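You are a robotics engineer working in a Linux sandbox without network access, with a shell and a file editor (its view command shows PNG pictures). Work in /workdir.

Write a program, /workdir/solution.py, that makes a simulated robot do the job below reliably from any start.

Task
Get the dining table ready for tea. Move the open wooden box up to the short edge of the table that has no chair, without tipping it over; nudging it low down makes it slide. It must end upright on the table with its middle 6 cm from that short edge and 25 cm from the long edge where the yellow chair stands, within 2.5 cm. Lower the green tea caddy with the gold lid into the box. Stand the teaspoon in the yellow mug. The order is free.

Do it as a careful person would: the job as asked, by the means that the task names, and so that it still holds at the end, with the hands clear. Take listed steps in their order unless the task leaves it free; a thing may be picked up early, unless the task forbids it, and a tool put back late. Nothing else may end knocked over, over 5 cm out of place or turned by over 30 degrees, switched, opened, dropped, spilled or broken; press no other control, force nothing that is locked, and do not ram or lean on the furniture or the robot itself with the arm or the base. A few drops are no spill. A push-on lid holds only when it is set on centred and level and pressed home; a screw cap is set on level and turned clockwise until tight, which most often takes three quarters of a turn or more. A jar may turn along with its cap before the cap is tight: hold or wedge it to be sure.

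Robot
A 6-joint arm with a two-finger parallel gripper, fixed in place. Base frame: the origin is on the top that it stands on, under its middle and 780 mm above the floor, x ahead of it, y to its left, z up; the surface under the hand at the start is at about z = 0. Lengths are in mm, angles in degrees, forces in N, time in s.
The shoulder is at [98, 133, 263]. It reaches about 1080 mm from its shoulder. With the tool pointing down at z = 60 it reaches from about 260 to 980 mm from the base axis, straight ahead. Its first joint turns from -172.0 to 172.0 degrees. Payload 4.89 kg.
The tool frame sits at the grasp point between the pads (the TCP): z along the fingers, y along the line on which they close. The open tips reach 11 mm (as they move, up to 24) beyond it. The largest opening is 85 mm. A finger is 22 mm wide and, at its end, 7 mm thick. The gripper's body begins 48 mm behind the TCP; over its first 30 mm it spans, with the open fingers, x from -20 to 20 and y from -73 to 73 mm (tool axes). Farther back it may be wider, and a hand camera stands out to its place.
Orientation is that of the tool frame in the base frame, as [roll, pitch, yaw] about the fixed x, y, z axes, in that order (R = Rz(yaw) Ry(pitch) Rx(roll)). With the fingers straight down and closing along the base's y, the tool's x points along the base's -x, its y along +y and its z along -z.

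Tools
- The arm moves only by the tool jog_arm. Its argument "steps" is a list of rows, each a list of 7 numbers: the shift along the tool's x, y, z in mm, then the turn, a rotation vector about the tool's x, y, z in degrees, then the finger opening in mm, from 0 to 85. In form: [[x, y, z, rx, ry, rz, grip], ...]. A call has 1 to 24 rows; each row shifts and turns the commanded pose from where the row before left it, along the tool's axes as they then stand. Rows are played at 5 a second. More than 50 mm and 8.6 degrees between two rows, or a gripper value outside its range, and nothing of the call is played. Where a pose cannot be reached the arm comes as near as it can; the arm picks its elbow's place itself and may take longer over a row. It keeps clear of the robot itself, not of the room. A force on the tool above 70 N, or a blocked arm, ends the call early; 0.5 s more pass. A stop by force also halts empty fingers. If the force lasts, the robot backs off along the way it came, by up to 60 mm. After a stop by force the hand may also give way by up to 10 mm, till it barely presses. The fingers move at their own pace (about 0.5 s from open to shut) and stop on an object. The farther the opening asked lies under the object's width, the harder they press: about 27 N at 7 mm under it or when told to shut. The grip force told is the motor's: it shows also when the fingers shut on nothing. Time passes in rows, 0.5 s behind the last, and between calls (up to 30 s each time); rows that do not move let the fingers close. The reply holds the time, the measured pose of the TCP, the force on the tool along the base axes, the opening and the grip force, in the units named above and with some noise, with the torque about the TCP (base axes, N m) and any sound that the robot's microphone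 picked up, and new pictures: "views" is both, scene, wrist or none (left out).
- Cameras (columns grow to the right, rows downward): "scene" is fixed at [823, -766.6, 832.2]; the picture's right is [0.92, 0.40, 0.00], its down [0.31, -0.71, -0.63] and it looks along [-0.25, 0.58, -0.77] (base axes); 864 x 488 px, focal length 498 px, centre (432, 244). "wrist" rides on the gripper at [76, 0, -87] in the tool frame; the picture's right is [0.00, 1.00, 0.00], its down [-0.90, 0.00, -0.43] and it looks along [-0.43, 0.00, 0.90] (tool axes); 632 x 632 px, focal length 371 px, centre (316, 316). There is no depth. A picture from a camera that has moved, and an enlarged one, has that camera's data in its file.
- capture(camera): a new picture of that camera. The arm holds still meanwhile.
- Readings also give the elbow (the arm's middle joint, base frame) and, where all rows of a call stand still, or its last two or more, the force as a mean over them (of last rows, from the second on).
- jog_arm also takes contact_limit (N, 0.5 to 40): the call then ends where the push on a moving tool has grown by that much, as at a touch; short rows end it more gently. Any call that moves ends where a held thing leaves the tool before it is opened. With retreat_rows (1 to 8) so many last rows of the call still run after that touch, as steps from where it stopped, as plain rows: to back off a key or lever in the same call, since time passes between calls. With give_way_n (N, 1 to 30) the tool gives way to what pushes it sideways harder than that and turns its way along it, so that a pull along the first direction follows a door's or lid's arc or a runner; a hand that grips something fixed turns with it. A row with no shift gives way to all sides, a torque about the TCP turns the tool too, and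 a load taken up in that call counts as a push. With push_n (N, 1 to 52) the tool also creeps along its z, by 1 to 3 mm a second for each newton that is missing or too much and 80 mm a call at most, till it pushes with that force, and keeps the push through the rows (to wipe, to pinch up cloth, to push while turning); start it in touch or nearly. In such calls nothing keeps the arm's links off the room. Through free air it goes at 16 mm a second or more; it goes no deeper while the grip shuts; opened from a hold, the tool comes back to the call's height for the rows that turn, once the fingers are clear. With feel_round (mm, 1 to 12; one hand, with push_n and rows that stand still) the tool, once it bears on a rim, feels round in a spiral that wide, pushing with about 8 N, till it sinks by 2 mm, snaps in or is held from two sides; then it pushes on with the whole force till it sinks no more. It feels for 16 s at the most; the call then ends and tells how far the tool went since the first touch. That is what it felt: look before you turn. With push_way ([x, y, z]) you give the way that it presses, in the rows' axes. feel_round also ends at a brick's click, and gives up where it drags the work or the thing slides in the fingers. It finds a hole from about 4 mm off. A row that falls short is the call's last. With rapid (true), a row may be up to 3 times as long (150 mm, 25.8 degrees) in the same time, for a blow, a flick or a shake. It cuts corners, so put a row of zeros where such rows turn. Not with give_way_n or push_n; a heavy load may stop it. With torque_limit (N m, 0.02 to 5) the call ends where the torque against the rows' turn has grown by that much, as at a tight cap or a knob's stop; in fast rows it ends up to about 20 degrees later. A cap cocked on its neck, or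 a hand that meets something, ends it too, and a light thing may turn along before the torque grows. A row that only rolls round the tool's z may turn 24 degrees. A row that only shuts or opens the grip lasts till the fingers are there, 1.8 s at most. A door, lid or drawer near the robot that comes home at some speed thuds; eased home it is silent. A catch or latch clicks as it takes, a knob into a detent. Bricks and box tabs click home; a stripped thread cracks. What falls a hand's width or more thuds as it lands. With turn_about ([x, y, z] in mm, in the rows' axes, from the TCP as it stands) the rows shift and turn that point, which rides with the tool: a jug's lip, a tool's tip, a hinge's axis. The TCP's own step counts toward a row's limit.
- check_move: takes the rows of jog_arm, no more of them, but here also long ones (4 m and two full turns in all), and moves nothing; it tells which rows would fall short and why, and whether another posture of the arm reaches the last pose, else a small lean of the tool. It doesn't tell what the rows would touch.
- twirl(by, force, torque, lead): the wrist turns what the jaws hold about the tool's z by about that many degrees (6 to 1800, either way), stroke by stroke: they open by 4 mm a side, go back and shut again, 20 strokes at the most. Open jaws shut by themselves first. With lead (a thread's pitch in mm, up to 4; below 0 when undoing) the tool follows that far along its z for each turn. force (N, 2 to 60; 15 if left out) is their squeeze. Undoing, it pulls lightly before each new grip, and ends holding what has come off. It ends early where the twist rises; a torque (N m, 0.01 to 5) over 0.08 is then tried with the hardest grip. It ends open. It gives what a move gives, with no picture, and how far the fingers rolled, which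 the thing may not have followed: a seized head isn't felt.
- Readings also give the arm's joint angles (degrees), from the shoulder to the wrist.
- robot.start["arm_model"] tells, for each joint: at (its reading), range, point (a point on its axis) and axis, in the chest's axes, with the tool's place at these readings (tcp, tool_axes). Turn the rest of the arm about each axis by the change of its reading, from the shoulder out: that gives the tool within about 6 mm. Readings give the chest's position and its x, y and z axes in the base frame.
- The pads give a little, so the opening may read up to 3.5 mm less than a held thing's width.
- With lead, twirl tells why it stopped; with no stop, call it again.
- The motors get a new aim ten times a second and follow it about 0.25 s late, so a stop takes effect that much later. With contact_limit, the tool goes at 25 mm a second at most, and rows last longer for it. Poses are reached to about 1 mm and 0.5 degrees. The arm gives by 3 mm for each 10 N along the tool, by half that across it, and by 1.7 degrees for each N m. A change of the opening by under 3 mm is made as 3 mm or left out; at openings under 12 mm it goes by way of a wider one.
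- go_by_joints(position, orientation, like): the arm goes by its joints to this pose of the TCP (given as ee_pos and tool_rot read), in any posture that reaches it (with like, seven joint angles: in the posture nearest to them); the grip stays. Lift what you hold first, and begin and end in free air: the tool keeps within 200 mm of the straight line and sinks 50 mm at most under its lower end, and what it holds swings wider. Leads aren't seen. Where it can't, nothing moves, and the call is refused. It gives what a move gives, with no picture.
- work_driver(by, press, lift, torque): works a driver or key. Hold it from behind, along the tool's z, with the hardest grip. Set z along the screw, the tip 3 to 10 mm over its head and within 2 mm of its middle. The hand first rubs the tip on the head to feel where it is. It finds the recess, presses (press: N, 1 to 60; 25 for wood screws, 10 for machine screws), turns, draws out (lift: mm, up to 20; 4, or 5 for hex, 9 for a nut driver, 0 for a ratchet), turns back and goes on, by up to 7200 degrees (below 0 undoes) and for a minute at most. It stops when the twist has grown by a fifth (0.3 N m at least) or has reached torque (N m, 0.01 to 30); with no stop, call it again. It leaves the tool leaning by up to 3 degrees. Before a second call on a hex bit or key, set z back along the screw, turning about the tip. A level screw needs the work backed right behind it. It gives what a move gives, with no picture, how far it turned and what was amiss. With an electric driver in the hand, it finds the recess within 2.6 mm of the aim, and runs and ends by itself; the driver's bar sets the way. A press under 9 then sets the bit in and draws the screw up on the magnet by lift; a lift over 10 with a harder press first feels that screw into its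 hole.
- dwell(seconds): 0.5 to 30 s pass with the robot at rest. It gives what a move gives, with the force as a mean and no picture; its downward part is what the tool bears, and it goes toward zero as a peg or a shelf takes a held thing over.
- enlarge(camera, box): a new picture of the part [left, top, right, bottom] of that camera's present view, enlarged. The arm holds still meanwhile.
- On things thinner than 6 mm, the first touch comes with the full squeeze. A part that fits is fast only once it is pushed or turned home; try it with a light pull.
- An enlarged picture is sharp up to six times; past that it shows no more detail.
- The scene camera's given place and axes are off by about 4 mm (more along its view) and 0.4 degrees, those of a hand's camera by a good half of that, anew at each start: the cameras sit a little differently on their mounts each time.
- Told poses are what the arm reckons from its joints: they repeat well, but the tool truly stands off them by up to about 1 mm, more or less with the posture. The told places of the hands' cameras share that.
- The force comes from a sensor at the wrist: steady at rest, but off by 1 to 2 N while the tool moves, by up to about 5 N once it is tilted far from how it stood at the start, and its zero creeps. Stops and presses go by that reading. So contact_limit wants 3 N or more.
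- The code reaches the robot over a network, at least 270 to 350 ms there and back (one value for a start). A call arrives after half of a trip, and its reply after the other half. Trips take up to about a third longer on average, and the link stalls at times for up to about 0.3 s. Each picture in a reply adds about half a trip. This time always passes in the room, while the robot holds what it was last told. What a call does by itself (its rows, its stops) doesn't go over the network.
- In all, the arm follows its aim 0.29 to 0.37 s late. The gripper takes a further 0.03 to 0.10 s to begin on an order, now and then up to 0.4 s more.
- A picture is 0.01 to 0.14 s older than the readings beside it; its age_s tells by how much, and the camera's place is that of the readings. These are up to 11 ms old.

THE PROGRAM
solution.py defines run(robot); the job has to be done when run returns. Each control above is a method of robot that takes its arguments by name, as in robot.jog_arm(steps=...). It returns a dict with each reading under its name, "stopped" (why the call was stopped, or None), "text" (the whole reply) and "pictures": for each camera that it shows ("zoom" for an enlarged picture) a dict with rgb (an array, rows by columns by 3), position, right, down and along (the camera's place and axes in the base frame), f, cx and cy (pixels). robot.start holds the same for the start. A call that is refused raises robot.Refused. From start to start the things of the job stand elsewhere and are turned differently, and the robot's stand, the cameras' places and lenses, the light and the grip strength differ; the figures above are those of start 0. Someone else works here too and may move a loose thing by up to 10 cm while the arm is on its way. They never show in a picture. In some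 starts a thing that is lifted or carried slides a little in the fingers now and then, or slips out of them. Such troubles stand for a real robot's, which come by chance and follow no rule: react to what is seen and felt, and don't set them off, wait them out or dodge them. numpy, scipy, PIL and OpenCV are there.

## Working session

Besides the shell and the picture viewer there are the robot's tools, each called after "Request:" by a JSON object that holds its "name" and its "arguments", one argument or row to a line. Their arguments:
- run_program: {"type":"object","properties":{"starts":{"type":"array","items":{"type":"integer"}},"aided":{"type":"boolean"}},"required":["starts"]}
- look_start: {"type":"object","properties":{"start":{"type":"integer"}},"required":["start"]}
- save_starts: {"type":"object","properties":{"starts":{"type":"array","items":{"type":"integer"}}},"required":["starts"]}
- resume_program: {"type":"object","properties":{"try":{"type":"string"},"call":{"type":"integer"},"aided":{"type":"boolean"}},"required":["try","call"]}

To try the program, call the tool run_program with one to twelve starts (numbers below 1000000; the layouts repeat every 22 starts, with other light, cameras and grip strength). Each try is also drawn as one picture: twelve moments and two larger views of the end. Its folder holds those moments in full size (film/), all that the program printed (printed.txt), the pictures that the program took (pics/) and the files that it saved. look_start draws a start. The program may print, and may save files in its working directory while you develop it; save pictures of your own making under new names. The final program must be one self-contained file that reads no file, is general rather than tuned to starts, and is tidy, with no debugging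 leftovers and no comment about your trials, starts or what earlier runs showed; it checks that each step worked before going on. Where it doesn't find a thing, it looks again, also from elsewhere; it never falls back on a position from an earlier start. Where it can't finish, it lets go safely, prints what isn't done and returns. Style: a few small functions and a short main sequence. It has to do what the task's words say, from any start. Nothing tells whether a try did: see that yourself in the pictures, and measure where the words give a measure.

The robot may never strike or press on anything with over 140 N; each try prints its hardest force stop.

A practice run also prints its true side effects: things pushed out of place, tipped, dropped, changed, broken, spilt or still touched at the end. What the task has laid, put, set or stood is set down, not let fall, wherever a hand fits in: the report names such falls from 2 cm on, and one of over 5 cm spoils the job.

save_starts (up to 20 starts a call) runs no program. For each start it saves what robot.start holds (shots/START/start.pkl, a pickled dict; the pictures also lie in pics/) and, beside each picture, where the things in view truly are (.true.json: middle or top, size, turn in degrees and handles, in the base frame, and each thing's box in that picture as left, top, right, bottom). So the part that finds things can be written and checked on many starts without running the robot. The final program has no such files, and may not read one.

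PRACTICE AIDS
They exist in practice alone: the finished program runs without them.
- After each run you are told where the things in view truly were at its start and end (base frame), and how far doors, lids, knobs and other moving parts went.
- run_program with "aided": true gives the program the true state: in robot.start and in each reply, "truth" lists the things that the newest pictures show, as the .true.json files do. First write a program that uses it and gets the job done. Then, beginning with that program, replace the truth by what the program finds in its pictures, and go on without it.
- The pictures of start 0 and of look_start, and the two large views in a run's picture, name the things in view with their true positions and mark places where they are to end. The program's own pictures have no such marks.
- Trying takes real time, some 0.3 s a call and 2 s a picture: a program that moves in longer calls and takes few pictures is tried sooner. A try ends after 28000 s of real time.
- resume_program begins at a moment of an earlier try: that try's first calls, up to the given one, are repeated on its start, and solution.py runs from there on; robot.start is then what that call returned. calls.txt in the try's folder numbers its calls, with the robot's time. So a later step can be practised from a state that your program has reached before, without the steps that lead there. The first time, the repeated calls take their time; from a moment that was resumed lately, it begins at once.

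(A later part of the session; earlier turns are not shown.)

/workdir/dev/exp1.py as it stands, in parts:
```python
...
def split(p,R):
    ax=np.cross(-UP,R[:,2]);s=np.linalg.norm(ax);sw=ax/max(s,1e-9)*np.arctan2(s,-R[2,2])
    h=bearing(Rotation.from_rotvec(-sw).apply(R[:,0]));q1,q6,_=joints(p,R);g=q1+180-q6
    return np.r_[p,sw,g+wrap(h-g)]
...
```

View /tmp/m.png

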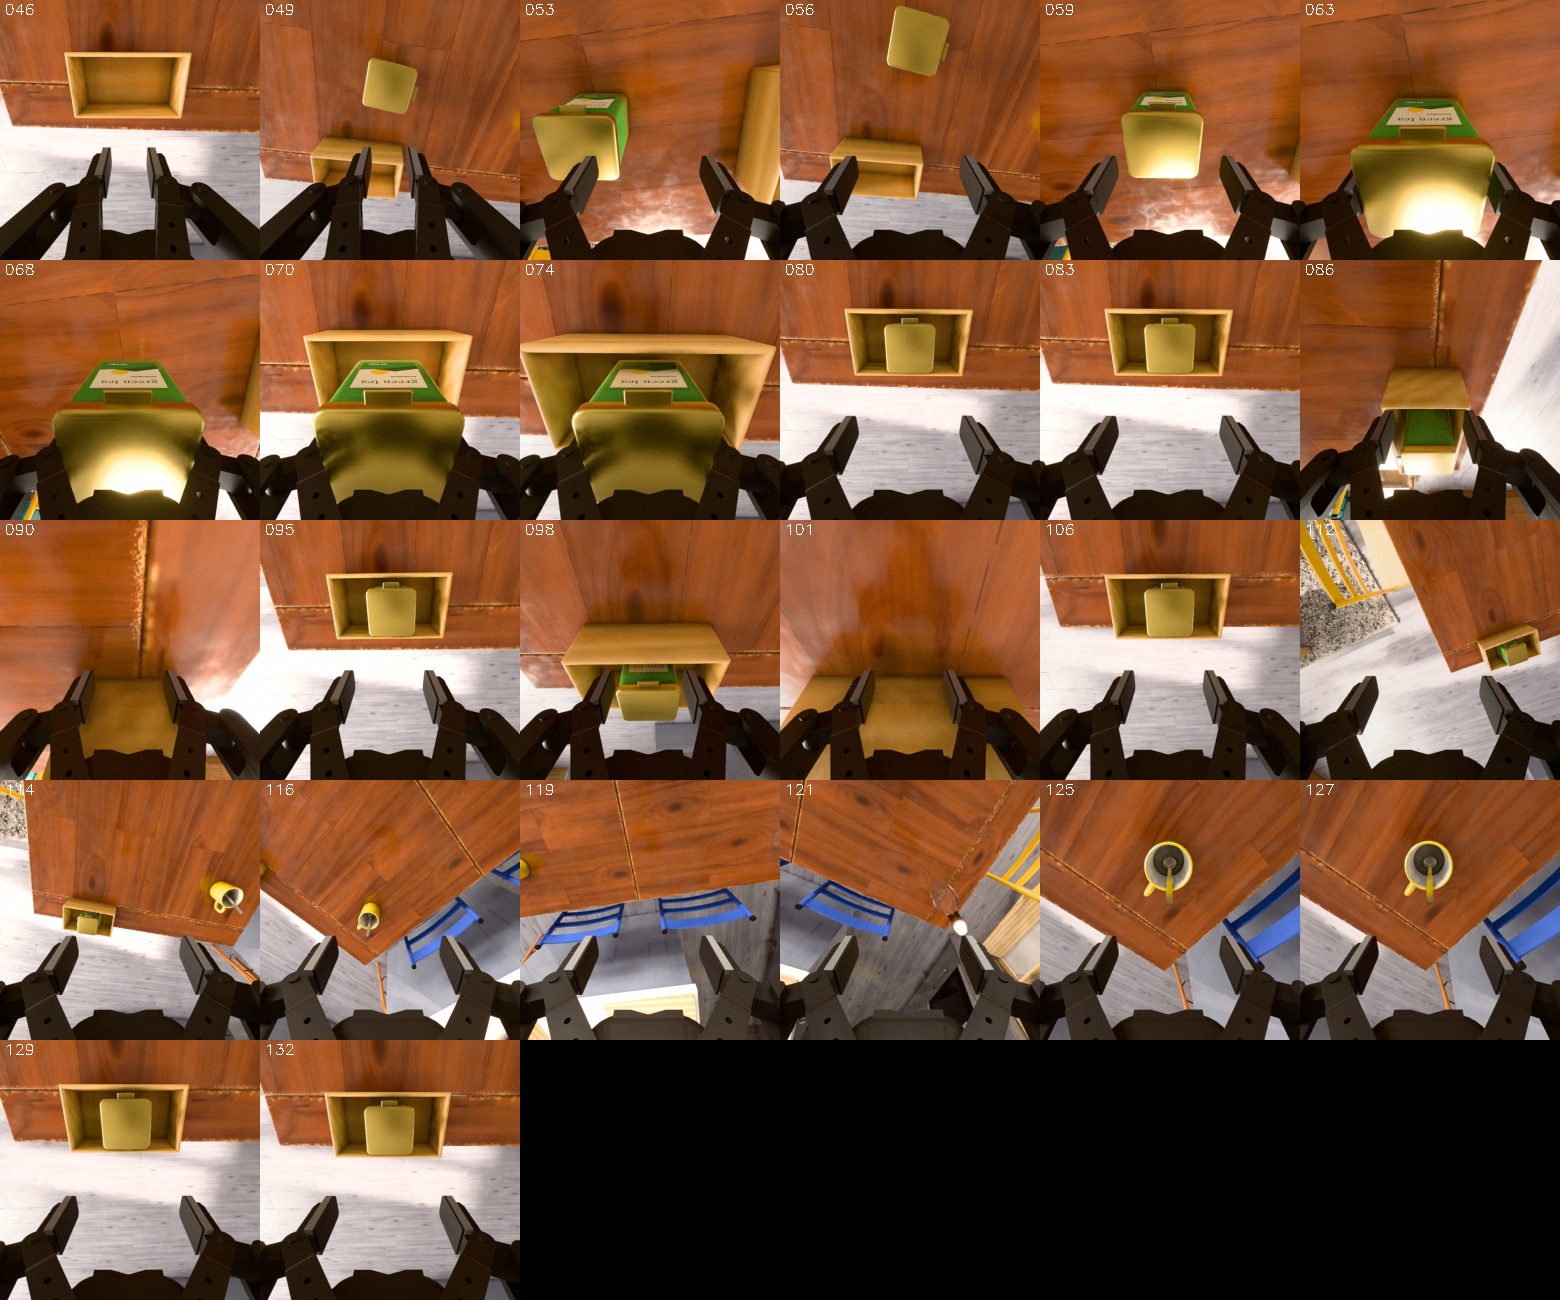

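Request:
{"name": "run_program", "arguments": {
  "starts": [20417,73305,118842,250019,333671,404040,517293,602851,688114,745526,861207,999331]
}}

```text
start 20417: the program ran to its end; ended at 321 s after 142 calls; force stops 0; side effects: none; picture: runs/044_start20417/film.png
truly, at the start (base frame, mm): wooden tea box middle [589.0, -498.0, 43.0], turned -45.0 degrees; dining table top [258.0, 39.0, 0.0], turned -46.0 degrees; green tea caddy middle [308.0, -474.0, 48.0], turned 19.0 degrees; teaspoon middle [506.0, -343.0, 6.0], turned 75.0 degrees; yellow mug middle [777.0, -98.0, 46.0], turned -45.0 degrees; green tea caddy lid middle [308.0, -475.0, 100.0], turned to -0.0 degrees (shut 0.0, open 110.0)
truly, at the end (base frame, mm): wooden tea box middle [541.0, -584.0, 43.0], turned -46.0 degrees; dining table top [258.0, 39.0, 0.0], turned -46.0 degrees; green tea caddy middle [542.0, -581.0, 54.0], turned 44.0 degrees; yellow mug middle [777.0, -98.0, 46.0], turned -45.0 degrees; green tea caddy lid middle [543.0, -581.0, 106.0], turned to -0.0 degrees (shut 0.0, open 110.0)
truly, parts that move: green tea caddy lid turns from 0 (shut) to 110 (open) degrees: -0 at the start, -0 to -0 on the way, -0 at the end
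Trouble: the spoon slipped out of the fingers.
Trouble: the spoon slipped out of the fingers.
The table is ready for tea.

start 73305: the program ran to its end; ended at 459 s after 197 calls; force stops 0; side effects: none; picture: runs/044_start73305/film.png
truly, at the start (base frame, mm): wooden tea box middle [588.0, -498.0, 43.0], turned -45.0 degrees; dining table top [258.0, 39.0, 0.0], turned -47.0 degrees; green tea caddy middle [308.0, -474.0, 48.0], turned 19.0 degrees; teaspoon middle [506.0, -344.0, 6.0], turned 75.0 degrees; yellow mug middle [777.0, -98.0, 46.0], turned -45.0 degrees; green tea caddy lid middle [308.0, -475.0, 100.0], turned to -0.0 degrees (shut 0.0, open 110.0)
truly, at the end (base frame, mm): wooden tea box middle [535.0, -587.0, 43.0], turned -47.0 degrees; dining table top [258.0, 39.0, 0.0], turned -47.0 degrees; green tea caddy middle [534.0, -584.0, 54.0], turned 43.0 degrees; teaspoon middle [772.0, -68.0, 65.0], turned 148.0 degrees; yellow mug middle [776.0, -97.0, 46.0], turned -43.0 degrees; green tea caddy lid middle [535.0, -584.0, 106.0], turned to -0.0 degrees (shut 0.0, open 110.0)
truly, parts that move: green tea caddy lid turns from 0 (shut) to 110 (open) degrees: -0 at the start, -0 to 81.9 on the way, -0 at the end
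Trouble: the caddy slipped out of the fingers.
Trouble: the caddy has slid in the fingers.
The table is ready for tea.

start 118842: the program ran to its end; ended at 218 s after 85 calls; force stops 0; side effects: none; picture: runs/044_start118842/film.png
truly, at the start (base frame, mm): wooden tea box middle [517.0, -257.0, 43.0], turned -45.0 degrees; dining table top [329.0, 39.0, 0.0], turned -47.0 degrees; green tea caddy middle [395.0, -663.0, 48.0], turned -132.0 degrees; teaspoon middle [827.0, -304.0, 6.0], turned -6.0 degrees; yellow mug middle [848.0, -98.0, 46.0], turned -45.0 degrees; coaster middle [298.0, 19.0, 4.0], turned -45.0 degrees
truly, at the end (base frame, mm): wooden tea box middle [605.0, -584.0, 43.0], turned -47.0 degrees; dining table top [329.0, 39.0, 0.0], turned -47.0 degrees; green tea caddy middle [604.0, -583.0, 54.0], turned -137.0 degrees; green tea caddy lid middle [604.0, -582.0, 106.0], turned to -0.0 degrees (shut 0.0, open 110.0)
truly, parts that move: green tea caddy lid turns from 0 (shut) to 110 (open) degrees: -0 at the start, -0 to -0 on the way, -0 at the end
The table is ready for tea.

start 250019: the program ran to its end; ended at 228 s after 89 calls; force stops 0; side effects: none; picture: runs/044_start250019/film.png
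truly, at the start (base frame, mm): wooden tea box middle [649.0, -273.0, 43.0], turned -45.0 degrees; dining table top [364.0, 74.0, 0.0], turned -47.0 degrees; green tea caddy middle [456.0, -292.0, 48.0], turned 116.0 degrees; teaspoon middle [793.0, -385.0, 6.0], turned -127.0 degrees; yellow mug middle [883.0, -63.0, 46.0], turned -45.0 degrees; green tea caddy lid middle [457.0, -292.0, 100.0], turned to -0.0 degrees (shut 0.0, open 110.0)
truly, at the end (base frame, mm): wooden tea box middle [641.0, -560.0, 43.0], turned -47.0 degrees; dining table top [364.0, 74.0, 0.0], turned -47.0 degrees; green tea caddy middle [639.0, -558.0, 54.0], turned 43.0 degrees; teaspoon middle [893.0, -50.0, 67.0], turned 84.0 degrees; yellow mug middle [883.0, -63.0, 46.0], turned -45.0 degrees; green tea caddy lid middle [639.0, -558.0, 106.0], turned to -0.0 degrees (shut 0.0, open 110.0)
truly, parts that move: green tea caddy lid turns from 0 (shut) to 110 (open) degrees: -0 at the start, -0 to 0.8 on the way, -0 at the end
The table is ready for tea.

start 333671: the program ran to its end; ended at 261 s after 113 calls; force stops 0; side effects: none; picture: runs/044_start333671/film.png
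truly, at the start (base frame, mm): wooden tea box middle [582.0, -532.0, 43.0], turned -45.0 degrees; dining table top [293.0, 4.0, 0.0], turned -46.0 degrees; green tea caddy middle [480.0, -453.0, 48.0], turned 53.0 degrees; teaspoon middle [567.0, -343.0, 6.0], turned 115.0 degrees; yellow mug middle [812.0, -133.0, 46.0], turned -45.0 degrees
truly, at the end (base frame, mm): wooden tea box middle [576.0, -626.0, 43.0], turned -47.0 degrees; dining table top [293.0, 4.0, 0.0], turned -46.0 degrees; green tea caddy middle [577.0, -622.0, 54.0], turned 44.0 degrees; teaspoon middle [817.0, -123.0, 65.0], turned 87.0 degrees; yellow mug middle [812.0, -133.0, 46.0], turned -45.0 degrees; green tea caddy lid middle [578.0, -623.0, 106.0], turned to -0.0 degrees (shut 0.0, open 110.0)
truly, parts that move: green tea caddy lid turns from 0 (shut) to 110 (open) degrees: -0 at the start, -0 to -0 on the way, -0 at the end
Trouble: the spoon slipped out of the fingers.
The table is ready for tea.

start 404040: the program ran to its end; ended at 303 s after 125 calls; force stops 0; side effects: none; picture: runs/044_start404040/film.png
truly, at the start (base frame, mm): wooden tea box middle [687.0, -481.0, 43.0], turned -45.0 degrees; dining table top [329.0, 39.0, 0.0], turned -46.0 degrees; green tea caddy middle [306.0, -540.0, 48.0], turned 70.0 degrees; teaspoon middle [701.0, -275.0, 6.0], turned 103.0 degrees; yellow mug middle [848.0, -98.0, 46.0], turned -45.0 degrees
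truly, at the end (base frame, mm): wooden tea box middle [605.0, -589.0, 43.0], turned -46.0 degrees; dining table top [329.0, 39.0, 0.0], turned -46.0 degrees; green tea caddy middle [603.0, -588.0, 54.0], turned 44.0 degrees; yellow mug middle [848.0, -98.0, 46.0], turned -45.0 degrees; green tea caddy lid middle [604.0, -588.0, 106.0], turned to -0.0 degrees (shut 0.0, open 110.0)
truly, parts that move: green tea caddy lid turns from 0 (shut) to 110 (open) degrees: -0 at the start, -0 to 55.9 on the way, -0 at the end
Trouble: the caddy has slid in the fingers.
The table is ready for tea.

start 517293: the program ran to its end; ended at 226 s after 93 calls; force stops 0; side effects: none; picture: runs/044_start517293/film.png
truly, at the start (base frame, mm): wooden tea box middle [644.0, -526.0, 43.0], turned -45.0 degrees; dining table top [329.0, 39.0, 0.0], turned -46.0 degrees; green tea caddy middle [343.0, -549.0, 48.0], turned -86.0 degrees; teaspoon middle [733.0, -288.0, 6.0], turned -17.0 degrees; yellow mug middle [848.0, -98.0, 46.0], turned -45.0 degrees
truly, at the end (base frame, mm): wooden tea box middle [605.0, -585.0, 43.0], turned -47.0 degrees; dining table top [329.0, 39.0, 0.0], turned -46.0 degrees; green tea caddy middle [605.0, -585.0, 54.0], turned -137.0 degrees; teaspoon middle [850.0, -85.0, 65.0], turned 120.0 degrees; yellow mug middle [848.0, -98.0, 46.0], turned -45.0 degrees; green tea caddy lid middle [605.0, -584.0, 106.0], turned to -0.0 degrees (shut 0.0, open 110.0)
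truly, parts that move: green tea caddy lid turns from 0 (shut) to 110 (open) degrees: -0 at the start, -0 to -0 on the way, -0 at the end
The table is ready for tea.

start 602851: the program ran to its end; ended at 222 s after 93 calls; force stops 0; side effects: none; picture: runs/044_start602851/film.png
truly, at the start (base frame, mm): wooden tea box middle [643.0, -526.0, 43.0], turned -45.0 degrees; dining table top [329.0, 39.0, 0.0], turned -47.0 degrees; green tea caddy middle [343.0, -549.0, 48.0], turned -86.0 degrees; teaspoon middle [733.0, -288.0, 6.0], turned -17.0 degrees; yellow mug middle [848.0, -98.0, 46.0], turned -45.0 degrees; green tea caddy lid middle [342.0, -550.0, 100.0], turned to -0.0 degrees (shut 0.0, open 110.0)
truly, at the end (base frame, mm): wooden tea box middle [607.0, -583.0, 43.0], turned -46.0 degrees; dining table top [329.0, 39.0, 0.0], turned -47.0 degrees; green tea caddy middle [606.0, -583.0, 54.0], turned -137.0 degrees; teaspoon middle [852.0, -86.0, 64.0], turned 84.0 degrees; yellow mug middle [848.0, -98.0, 46.0], turned -45.0 degrees; green tea caddy lid middle [605.0, -582.0, 106.0], turned to -0.0 degrees (shut 0.0, open 110.0)
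truly, parts that move: green tea caddy lid turns from 0 (shut) to 110 (open) degrees: -0 at the start, -0 to -0 on the way, -0 at the end
The table is ready for tea.

start 688114: the program ran to its end; ended at 231 s after 92 calls; force stops 0; side effects: none; picture: runs/044_start688114/film.png
truly, at the start (base frame, mm): wooden tea box middle [517.0, -256.0, 43.0], turned -45.0 degrees; dining table top [329.0, 39.0, 0.0], turned -46.0 degrees; green tea caddy middle [395.0, -663.0, 48.0], turned -132.0 degrees; teaspoon middle [827.0, -303.0, 6.0], turned -6.0 degrees; yellow mug middle [848.0, -98.0, 46.0], turned -45.0 degrees; green tea caddy lid middle [394.0, -663.0, 100.0], turned to -0.0 degrees (shut 0.0, open 110.0)
truly, at the end (base frame, mm): wooden tea box middle [607.0, -587.0, 43.0], turned -47.0 degrees; dining table top [329.0, 39.0, 0.0], turned -46.0 degrees; green tea caddy middle [609.0, -585.0, 54.0], turned -137.0 degrees; teaspoon middle [851.0, -86.0, 64.0], turned 87.0 degrees; yellow mug middle [848.0, -98.0, 46.0], turned -45.0 degrees; green tea caddy lid middle [608.0, -585.0, 106.0], turned to -0.0 degrees (shut 0.0, open 110.0)
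truly, parts that move: green tea caddy lid turns from 0 (shut) to 110 (open) degrees: -0 at the start, -0 to -0 on the way, -0 at the end
The table is ready for tea.

start 745526: the program ran to its end; ended at 213 s after 90 calls; force stops 0; side effects: none; picture: runs/044_start745526/film.png
truly, at the start (base frame, mm): wooden tea box middle [697.0, -374.0, 43.0], turned -45.0 degrees; dining table top [329.0, 110.0, 0.0], turned -47.0 degrees; green tea caddy middle [392.0, -230.0, 48.0], turned -32.0 degrees; teaspoon middle [927.0, -168.0, 6.0], turned -102.0 degrees; yellow mug middle [848.0, -27.0, 46.0], turned -45.0 degrees; green tea caddy lid middle [392.0, -230.0, 100.0], turned to -0.0 degrees (shut 0.0, open 110.0)
truly, at the end (base frame, mm): wooden tea box middle [610.0, -517.0, 43.0], turned -47.0 degrees; dining table top [329.0, 110.0, 0.0], turned -47.0 degrees; green tea caddy middle [612.0, -513.0, 54.0], turned 43.0 degrees; teaspoon middle [854.0, -13.0, 66.0], turned 74.0 degrees; yellow mug middle [848.0, -27.0, 46.0], turned -45.0 degrees; green tea caddy lid middle [613.0, -513.0, 106.0], turned to -0.0 degrees (shut 0.0, open 110.0)
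truly, parts that move: green tea caddy lid turns from 0 (shut) to 110 (open) degrees: -0 at the start, -0 to -0 on the way, -0 at the end
The table is ready for tea.

start 861207: the program ran to its end; ended at 290 s after 116 calls; force stops 0; side effects: none; picture: runs/044_start861207/film.png
truly, at the start (base frame, mm): wooden tea box middle [745.0, -408.0, 43.0], turned -45.0 degrees; dining table top [293.0, 74.0, 0.0], turned -46.0 degrees; green tea caddy middle [293.0, -566.0, 48.0], turned -118.0 degrees; teaspoon middle [512.0, -219.0, 6.0], turned 149.0 degrees; yellow mug middle [812.0, -62.0, 46.0], turned -45.0 degrees; green tea caddy lid middle [292.0, -565.0, 100.0], turned to -0.0 degrees (shut 0.0, open 110.0)
truly, at the end (base frame, mm): wooden tea box middle [571.0, -550.0, 43.0], turned -47.0 degrees; dining table top [293.0, 74.0, 0.0], turned -46.0 degrees; green tea caddy middle [572.0, -548.0, 54.0], turned -138.0 degrees; teaspoon middle [809.0, -49.0, 61.0], turned 85.0 degrees; yellow mug middle [812.0, -62.0, 46.0], turned -45.0 degrees; green tea caddy lid middle [571.0, -548.0, 106.0], turned to -0.0 degrees (shut 0.0, open 110.0)
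truly, parts that move: green tea caddy lid turns from 0 (shut) to 110 (open) degrees: -0 at the start, -0 to 41.8 on the way, -0 at the end
Trouble: the caddy has slid in the fingers.
The table is ready for tea.

start 999331: the program ran to its end; ended at 233 s after 102 calls; force stops 0; side effects: none; picture: runs/044_start999331/film.png
truly, at the start (base frame, mm): wooden tea box middle [461.0, -544.0, 43.0], turned -45.0 degrees; dining table top [293.0, 74.0, 0.0], turned -46.0 degrees; green tea caddy middle [301.0, -496.0, 48.0], turned -10.0 degrees; teaspoon middle [590.0, -274.0, 6.0], turned -66.0 degrees; yellow mug middle [812.0, -62.0, 46.0], turned -45.0 degrees
truly, at the end (base frame, mm): wooden tea box middle [569.0, -549.0, 43.0], turned -47.0 degrees; dining table top [293.0, 74.0, 0.0], turned -46.0 degrees; green tea caddy middle [562.0, -551.0, 54.0], turned 43.0 degrees; teaspoon middle [818.0, -50.0, 65.0], turned 72.0 degrees; yellow mug middle [812.0, -62.0, 46.0], turned -45.0 degrees; green tea caddy lid middle [563.0, -552.0, 106.0], turned to -0.0 degrees (shut 0.0, open 110.0)
truly, parts that move: green tea caddy lid turns from 0 (shut) to 110 (open) degrees: -0 at the start, -0 to -0 on the way, -0 at the end
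The table is ready for tea.
```

```bash
cd /workdir && python3 - <<'E'
import cv2,glob,numpy as np
ims=[]
for s in (20417,118842,404040,73305):
    fs=sorted(glob.glob(f'runs/044_start{s}/pics/*wrist.png'))
    im=cv2.resize(cv2.imread(fs[-3]),(320,320),interpolation=cv2.INTER_AREA); cv2.putText(im,str(s),(4,14),0,.5,(255,255,255),1); ims.append(im)
film=cv2.imread('runs/044_start73305/film.png')[:600]
cv2.imwrite('/tmp/m.png',np.vstack([np.hstack(ims),film]))
E
```

```text
(no output)
```

View /tmp/m.png

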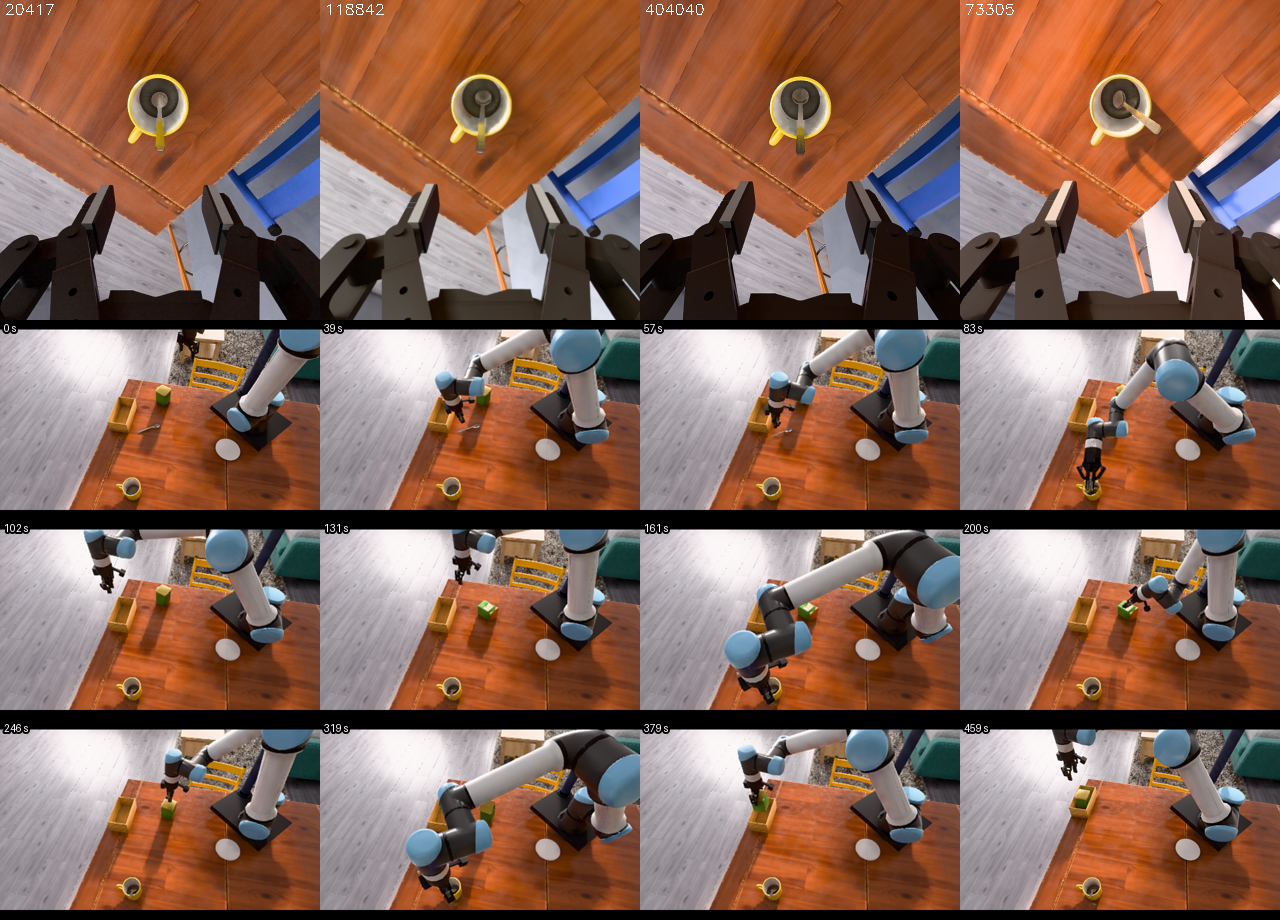

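```bash
cd /workdir && python3 - <<'E'
import cv2,glob,numpy as np
fs=sorted(glob.glob('runs/044_start73305/pics/*wrist.png'))
ims=[]
for f in fs[5:13]:
    im=cv2.resize(cv2.imread(f),(380,380),interpolation=cv2.INTER_AREA)
    cv2.putText(im,f.split('/')[-1][:3],(4,14),0,.5,(255,255,255),1); ims.append(im)
cv2.imwrite('/tmp/m.png',np.vstack([np.hstack(ims[i:i+4]) for i in range(0,len(ims),4)]))
E
sed -n 10,45p runs/044_start73305/calls.txt | tr '\n' ';'
```

```text
10 17.8 s capture;11 31.5 s jog_arm;12 33.0 s jog_arm;13 33.3 s capture;14 35.5 s jog_arm;15 39.2 s jog_arm;16 39.5 s capture;17 41.5 s jog_arm;18 46.5 s jog_arm;19 46.8 s capture;20 48.9 s jog_arm;21 51.3 s jog_arm;22 51.7 s capture;23 54.4 s jog_arm;24 54.8 s capture;25 56.7 s jog_arm;26 61.7 s jog_arm;27 62.0 s capture;28 64.7 s jog_arm;29 66.0 s jog_arm;30 67.5 s jog_arm;31 69.3 s jog_arm;32 75.2 s jog_arm;33 76.3 s jog_arm;34 76.6 s capture;35 78.5 s jog_arm;36 83.1 s jog_arm;37 83.4 s capture;38 87.2 s jog_arm;39 88.7 s jog_arm;40 91.2 s jog_arm;41 96.4 s jog_arm;42 96.8 s capture;43 101.2 s jog_arm;44 101.6 s capture;45 105.1 s jog_arm;
```

View /tmp/m.png

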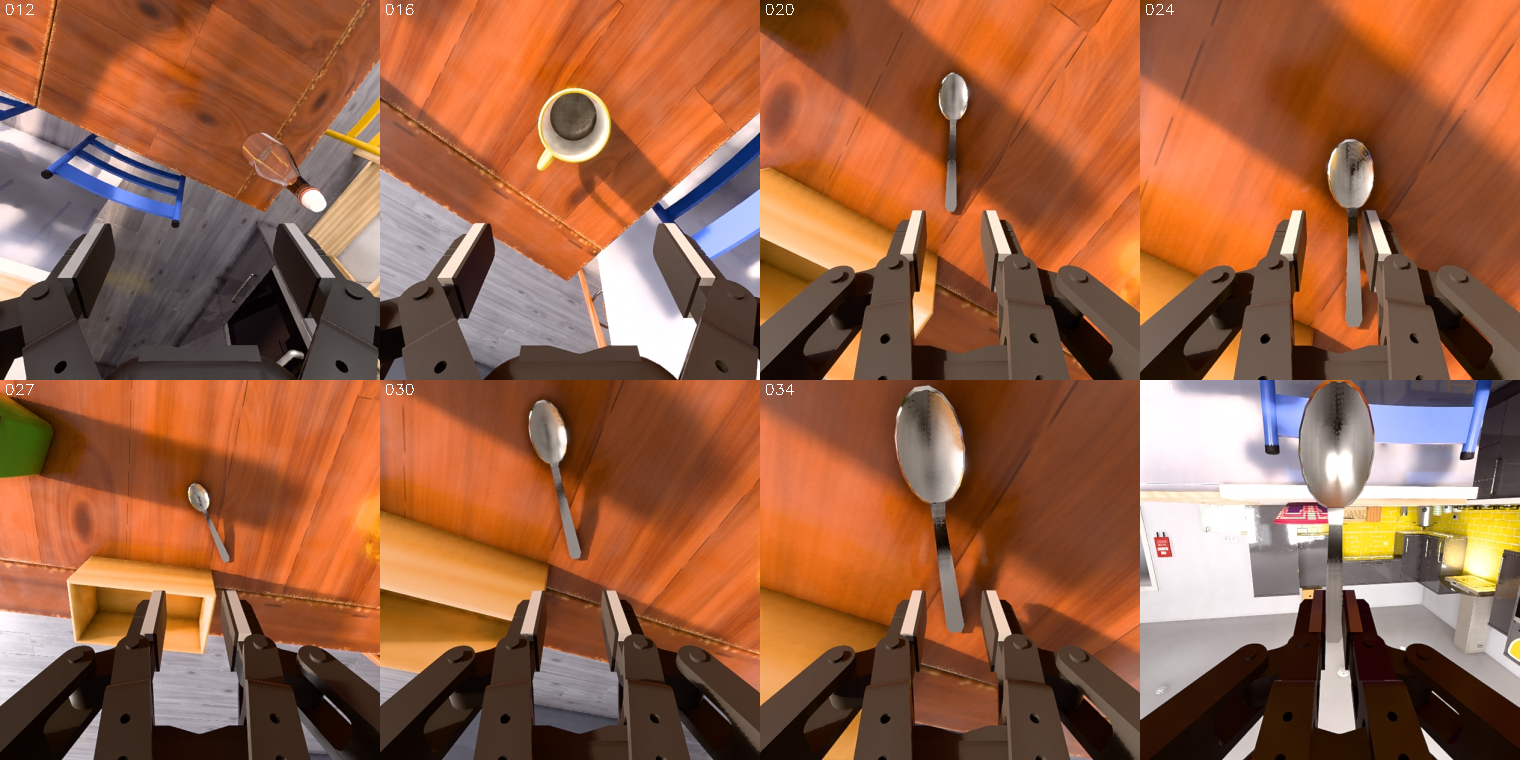

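Request:
{"name": "run_program", "arguments": {
  "starts": [2000,2001,2002,2003,2004,2005,2006,2007,2008,2009,2010,2011]
}}

```text
start 2000: the program ran to its end; ended at 223 s after 86 calls; force stops 0; side effects: none; picture: runs/045_start2000/film.png
truly, at the start (base frame, mm): wooden tea box middle [517.0, -256.0, 43.0], turned -45.0 degrees; dining table top [329.0, 39.0, 0.0], turned -46.0 degrees; green tea caddy middle [395.0, -663.0, 48.0], turned -132.0 degrees; teaspoon middle [827.0, -303.0, 6.0], turned -6.0 degrees; yellow mug middle [848.0, -98.0, 46.0], turned -45.0 degrees; green tea caddy lid middle [394.0, -663.0, 100.0], turned to -0.0 degrees (shut 0.0, open 110.0)
truly, at the end (base frame, mm): wooden tea box middle [607.0, -589.0, 43.0], turned -46.0 degrees; dining table top [329.0, 39.0, 0.0], turned -46.0 degrees; green tea caddy middle [604.0, -588.0, 54.0], turned -136.0 degrees; teaspoon middle [851.0, -87.0, 64.0], turned 83.0 degrees; yellow mug middle [848.0, -98.0, 46.0], turned -45.0 degrees; green tea caddy lid middle [603.0, -588.0, 106.0], turned to -0.0 degrees (shut 0.0, open 110.0)
truly, parts that move: green tea caddy lid turns from 0 (shut) to 110 (open) degrees: -0 at the start, -0 to -0 on the way, -0 at the end
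The table is ready for tea.

start 2001: the program ran to its end; ended at 572 s after 232 calls; force stops 0; side effects: none; picture: runs/045_start2001/film.png
truly, at the start (base frame, mm): wooden tea box middle [857.0, -435.0, 43.0], turned -45.0 degrees; dining table top [399.0, 39.0, 0.0], turned -46.0 degrees; green tea caddy middle [362.0, -570.0, 48.0], turned -121.0 degrees; teaspoon middle [762.0, -260.0, 6.0], turned 101.0 degrees; yellow mug middle [918.0, -98.0, 46.0], turned -45.0 degrees; coaster middle [368.0, 19.0, 4.0], turned -45.0 degrees
truly, at the end (base frame, mm): wooden tea box middle [917.0, -361.0, 43.0], turned -45.0 degrees; dining table top [399.0, 39.0, 0.0], turned -46.0 degrees; green tea caddy middle [362.0, -570.0, 48.0], turned -121.0 degrees; teaspoon middle [922.0, -86.0, 64.0], turned 84.0 degrees; yellow mug middle [918.0, -98.0, 46.0], turned -45.0 degrees
truly, parts that move: green tea caddy lid turns from 0 (shut) to 110 (open) degrees: -0 at the start, -0 to -0 on the way, -0 at the end
Trouble: there is no room to lower the caddy into the box.
Trouble: there is no longer room for the push.
Trouble: there is no room to push the box.
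Trouble: there is no room to lower the caddy into the box.
Trouble: there is no room to push the box.
Trouble: there is no room to lower the caddy into the box.
Trouble: there is no room to push the box.
Trouble: there is no room to lower the caddy into the box.
Trouble: there is no room to push the box.
Not done: lower the caddy into the box; move the box to the table's edge

start 2002: the program ran to its end; ended at 214 s after 93 calls; force stops 0; side effects: none; picture: runs/045_start2002/film.png
truly, at the start (base frame, mm): wooden tea box middle [589.0, -522.0, 43.0], turned -45.0 degrees; dining table top [329.0, 39.0, 0.0], turned -46.0 degrees; green tea caddy middle [473.0, -334.0, 48.0], turned 128.0 degrees; teaspoon middle [839.0, -362.0, 6.0], turned 162.0 degrees; yellow mug middle [848.0, -98.0, 46.0], turned -45.0 degrees; coaster middle [298.0, 19.0, 4.0], turned -45.0 degrees; green tea caddy lid middle [474.0, -334.0, 100.0], turned to -0.0 degrees (shut 0.0, open 110.0)
truly, at the end (base frame, mm): wooden tea box middle [605.0, -582.0, 43.0], turned -47.0 degrees; green tea caddy middle [608.0, -581.0, 54.0], turned -137.0 degrees; teaspoon middle [850.0, -85.0, 63.0], turned 83.0 degrees; yellow mug middle [848.0, -98.0, 46.0], turned -45.0 degrees; green tea caddy lid middle [608.0, -581.0, 106.0], turned to -0.0 degrees (shut 0.0, open 110.0)
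truly, parts that move: green tea caddy lid turns from 0 (shut) to 110 (open) degrees: -0 at the start, -0 to 0.1 on the way, -0 at the end
The table is ready for tea.

start 2003: the program ran to its end; ended at 192 s after 84 calls; force stops 0; side effects: none; picture: runs/045_start2003/film.png
truly, at the start (base frame, mm): wooden tea box middle [589.0, -498.0, 43.0], turned -45.0 degrees; dining table top [258.0, 39.0, 0.0], turned -46.0 degrees; green tea caddy middle [308.0, -474.0, 48.0], turned 19.0 degrees; teaspoon middle [506.0, -343.0, 6.0], turned 75.0 degrees; yellow mug middle [777.0, -98.0, 46.0], turned -45.0 degrees
truly, at the end (base frame, mm): wooden tea box middle [534.0, -589.0, 43.0], turned -46.0 degrees; dining table top [258.0, 39.0, 0.0], turned -46.0 degrees; green tea caddy middle [531.0, -589.0, 54.0], turned 43.0 degrees; teaspoon middle [787.0, -88.0, 67.0], turned 84.0 degrees; yellow mug middle [777.0, -98.0, 46.0], turned -45.0 degrees; green tea caddy lid middle [532.0, -589.0, 106.0], turned to -0.0 degrees (shut 0.0, open 110.0)
truly, parts that move: green tea caddy lid turns from 0 (shut) to 110 (open) degrees: -0 at the start, -0 to 0.7 on the way, -0 at the end
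The table is ready for tea.

start 2004: the program ran to its end; ended at 199 s after 85 calls; force stops 0; side effects: none; picture: runs/045_start2004/film.png
truly, at the start (base frame, mm): wooden tea box middle [625.0, -469.0, 43.0], turned -45.0 degrees; dining table top [293.0, 74.0, 0.0], turned -46.0 degrees; green tea caddy middle [385.0, -479.0, 48.0], turned -128.0 degrees; teaspoon middle [782.0, -314.0, 6.0], turned -173.0 degrees; yellow mug middle [812.0, -62.0, 46.0], turned -45.0 degrees; coaster middle [262.0, 55.0, 4.0], turned -45.0 degrees
truly, at the end (base frame, mm): wooden tea box middle [569.0, -552.0, 43.0], turned -46.0 degrees; dining table top [293.0, 74.0, 0.0], turned -46.0 degrees; green tea caddy middle [566.0, -550.0, 54.0], turned -137.0 degrees; green tea caddy lid middle [566.0, -550.0, 106.0], turned to -0.0 degrees (shut 0.0, open 110.0)
truly, parts that move: green tea caddy lid turns from 0 (shut) to 110 (open) degrees: -0 at the start, -0 to -0 on the way, -0 at the end
The table is ready for tea.

start 2005: the program ran to its end; ended at 220 s after 94 calls; force stops 0; side effects: none; picture: runs/045_start2005/film.png
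truly, at the start (base frame, mm): wooden tea box middle [461.0, -544.0, 43.0], turned -45.0 degrees; dining table top [293.0, 74.0, 0.0], turned -46.0 degrees; green tea caddy middle [301.0, -496.0, 48.0], turned -10.0 degrees; teaspoon middle [590.0, -274.0, 6.0], turned -66.0 degrees; yellow mug middle [812.0, -62.0, 46.0], turned -45.0 degrees; green tea caddy lid middle [301.0, -497.0, 100.0], turned to -0.0 degrees (shut 0.0, open 110.0)
truly, at the end (base frame, mm): wooden tea box middle [572.0, -553.0, 43.0], turned -46.0 degrees; dining table top [293.0, 74.0, 0.0], turned -46.0 degrees; green tea caddy middle [570.0, -549.0, 54.0], turned 44.0 degrees; teaspoon middle [815.0, -50.0, 65.0], turned 69.0 degrees; yellow mug middle [812.0, -62.0, 46.0], turned -45.0 degrees; green tea caddy lid middle [570.0, -549.0, 106.0], turned to -0.0 degrees (shut 0.0, open 110.0)
truly, parts that move: green tea caddy lid turns from 0 (shut) to 110 (open) degrees: -0 at the start, -0 to -0 on the way, -0 at the end
The table is ready for tea.

start 2006: the program ran to its end; ended at 422 s after 175 calls; force stops 0; side effects: none; picture: runs/045_start2006/film.png
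truly, at the start (base frame, mm): wooden tea box middle [619.0, -409.0, 43.0], turned -45.0 degrees; dining table top [329.0, 39.0, 0.0], turned -46.0 degrees; green tea caddy middle [360.0, -572.0, 48.0], turned -145.0 degrees; teaspoon middle [883.0, -324.0, 6.0], turned -114.0 degrees; yellow mug middle [848.0, -98.0, 46.0], turned -45.0 degrees
truly, at the end (base frame, mm): wooden tea box middle [604.0, -583.0, 43.0], turned -46.0 degrees; green tea caddy middle [602.0, -582.0, 54.0], turned -136.0 degrees; teaspoon middle [850.0, -85.0, 63.0], turned 84.0 degrees; yellow mug middle [848.0, -98.0, 46.0], turned -45.0 degrees; green tea caddy lid middle [602.0, -582.0, 106.0], turned to -0.0 degrees (shut 0.0, open 110.0)
truly, parts that move: green tea caddy lid turns from 0 (shut) to 110 (open) degrees: -0 at the start, -0 to -0 on the way, -0 at the end
Trouble: the spoon slipped out of the fingers.
Trouble: the spoon slipped out of the fingers.
Trouble: the spoon slipped out of the fingers.
The table is ready for tea.

start 2007: the program ran to its end; ended at 203 s after 84 calls; force stops 0; side effects: none; picture: runs/045_start2007/film.png
truly, at the start (base frame, mm): wooden tea box middle [503.0, -295.0, 43.0], turned -45.0 degrees; dining table top [329.0, 110.0, 0.0], turned -47.0 degrees; green tea caddy middle [416.0, -566.0, 48.0], turned 75.0 degrees; teaspoon middle [762.0, -290.0, 6.0], turned 144.0 degrees; yellow mug middle [848.0, -27.0, 46.0], turned -45.0 degrees; green tea caddy lid middle [416.0, -566.0, 100.0], turned to -0.0 degrees (shut 0.0, open 110.0)
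truly, at the end (base frame, mm): wooden tea box middle [600.0, -509.0, 43.0], turned -46.0 degrees; dining table top [329.0, 110.0, 0.0], turned -47.0 degrees; green tea caddy middle [600.0, -508.0, 54.0], turned 44.0 degrees; teaspoon middle [841.0, -15.0, 60.0], turned 88.0 degrees; yellow mug middle [848.0, -27.0, 46.0], turned -45.0 degrees; green tea caddy lid middle [601.0, -508.0, 106.0], turned to -0.0 degrees (shut 0.0, open 110.0)
truly, parts that move: green tea caddy lid turns from 0 (shut) to 110 (open) degrees: -0 at the start, -0 to -0 on the way, -0 at the end
The table is ready for tea.

start 2008: the program ran to its end; ended at 361 s after 154 calls; force stops 0; side effects: none; picture: runs/045_start2008/film.png
truly, at the start (base frame, mm): wooden tea box middle [493.0, -579.0, 43.0], turned -45.0 degrees; dining table top [364.0, 4.0, 0.0], turned -46.0 degrees; green tea caddy middle [311.0, -589.0, 48.0], turned 150.0 degrees; teaspoon middle [729.0, -425.0, 6.0], turned 94.0 degrees; yellow mug middle [883.0, -133.0, 46.0], turned -45.0 degrees; green tea caddy lid middle [311.0, -588.0, 100.0], turned to -0.0 degrees (shut 0.0, open 110.0)
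truly, at the end (base frame, mm): wooden tea box middle [642.0, -626.0, 43.0], turned -46.0 degrees; dining table top [364.0, 4.0, 0.0], turned -46.0 degrees; green tea caddy middle [638.0, -627.0, 54.0], turned -135.0 degrees; teaspoon middle [889.0, -123.0, 66.0], turned 86.0 degrees; yellow mug middle [883.0, -133.0, 46.0], turned -45.0 degrees; green tea caddy lid middle [637.0, -627.0, 106.0], turned to -0.0 degrees (shut 0.0, open 110.0)
truly, parts that move: green tea caddy lid turns from 0 (shut) to 110 (open) degrees: -0 at the start, -0 to -0 on the way, -0 at the end
Trouble: the spoon has slid in the fingers.
Trouble: the spoon slipped out of the fingers.
The table is ready for tea.

start 2009: the program ran to its end; ended at 205 s after 85 calls; force stops 0; side effects: none; picture: runs/045_start2009/film.png
truly, at the start (base frame, mm): wooden tea box middle [644.0, -526.0, 43.0], turned -45.0 degrees; dining table top [329.0, 39.0, 0.0], turned -46.0 degrees; green tea caddy middle [343.0, -549.0, 48.0], turned -86.0 degrees; teaspoon middle [733.0, -288.0, 6.0], turned -17.0 degrees; yellow mug middle [848.0, -98.0, 46.0], turned -45.0 degrees; coaster middle [298.0, 19.0, 4.0], turned -45.0 degrees
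truly, at the end (base frame, mm): wooden tea box middle [603.0, -582.0, 43.0], turned -47.0 degrees; dining table top [329.0, 39.0, 0.0], turned -46.0 degrees; green tea caddy middle [604.0, -580.0, 54.0], turned -137.0 degrees; teaspoon middle [850.0, -85.0, 63.0], turned 84.0 degrees; yellow mug middle [848.0, -98.0, 46.0], turned -45.0 degrees; green tea caddy lid middle [604.0, -580.0, 106.0], turned to -0.0 degrees (shut 0.0, open 110.0)
truly, parts that move: green tea caddy lid turns from 0 (shut) to 110 (open) degrees: -0 at the start, -0 to -0 on the way, -0 at the end
The table is ready for tea.

start 2010: the program ran to its end; ended at 204 s after 86 calls; force stops 0; side effects: none; picture: runs/045_start2010/film.png
truly, at the start (base frame, mm): wooden tea box middle [651.0, -325.0, 43.0], turned -45.0 degrees; dining table top [293.0, 74.0, 0.0], turned -46.0 degrees; green tea caddy middle [382.0, -376.0, 48.0], turned -102.0 degrees; teaspoon middle [963.0, -139.0, 6.0], turned -41.0 degrees; yellow mug middle [812.0, -62.0, 46.0], turned -45.0 degrees; green tea caddy lid middle [381.0, -376.0, 100.0], turned to -0.0 degrees (shut 0.0, open 110.0)
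truly, at the end (base frame, mm): wooden tea box middle [573.0, -554.0, 43.0], turned -47.0 degrees; dining table top [293.0, 74.0, 0.0], turned -46.0 degrees; green tea caddy middle [574.0, -550.0, 54.0], turned -137.0 degrees; teaspoon middle [820.0, -50.0, 66.0], turned 73.0 degrees; yellow mug middle [812.0, -62.0, 46.0], turned -45.0 degrees; green tea caddy lid middle [573.0, -550.0, 106.0], turned to -0.0 degrees (shut 0.0, open 110.0)
truly, parts that move: green tea caddy lid turns from 0 (shut) to 110 (open) degrees: -0 at the start, -0 to -0 on the way, -0 at the end
The table is ready for tea.

start 2011: the program ran to its end; ended at 309 s after 133 calls; force stops 0; side effects: none; picture: runs/045_start2011/film.png
truly, at the start (base frame, mm): wooden tea box middle [524.0, -430.0, 43.0], turned -45.0 degrees; dining table top [364.0, 74.0, 0.0], turned -46.0 degrees; green tea caddy middle [394.0, -541.0, 48.0], turned -121.0 degrees; teaspoon middle [584.0, -164.0, 6.0], turned 20.0 degrees; yellow mug middle [883.0, -62.0, 46.0], turned -45.0 degrees; green tea caddy lid middle [393.0, -541.0, 100.0], turned to -0.0 degrees (shut 0.0, open 110.0)
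truly, at the end (base frame, mm): wooden tea box middle [643.0, -549.0, 43.0], turned -46.0 degrees; dining table top [364.0, 74.0, 0.0], turned -46.0 degrees; green tea caddy middle [643.0, -551.0, 54.0], turned -136.0 degrees; teaspoon middle [890.0, -50.0, 66.0], turned 80.0 degrees; yellow mug middle [883.0, -62.0, 46.0], turned -45.0 degrees; green tea caddy lid middle [642.0, -550.0, 106.0], turned to -0.0 degrees (shut 0.0, open 110.0)
truly, parts that move: green tea caddy lid turns from 0 (shut) to 110 (open) degrees: -0 at the start, -0 to -0 on the way, -0 at the end
Trouble: the spoon slipped out of the fingers.
Trouble: the spoon slipped out of the fingers.
The table is ready for tea.
```

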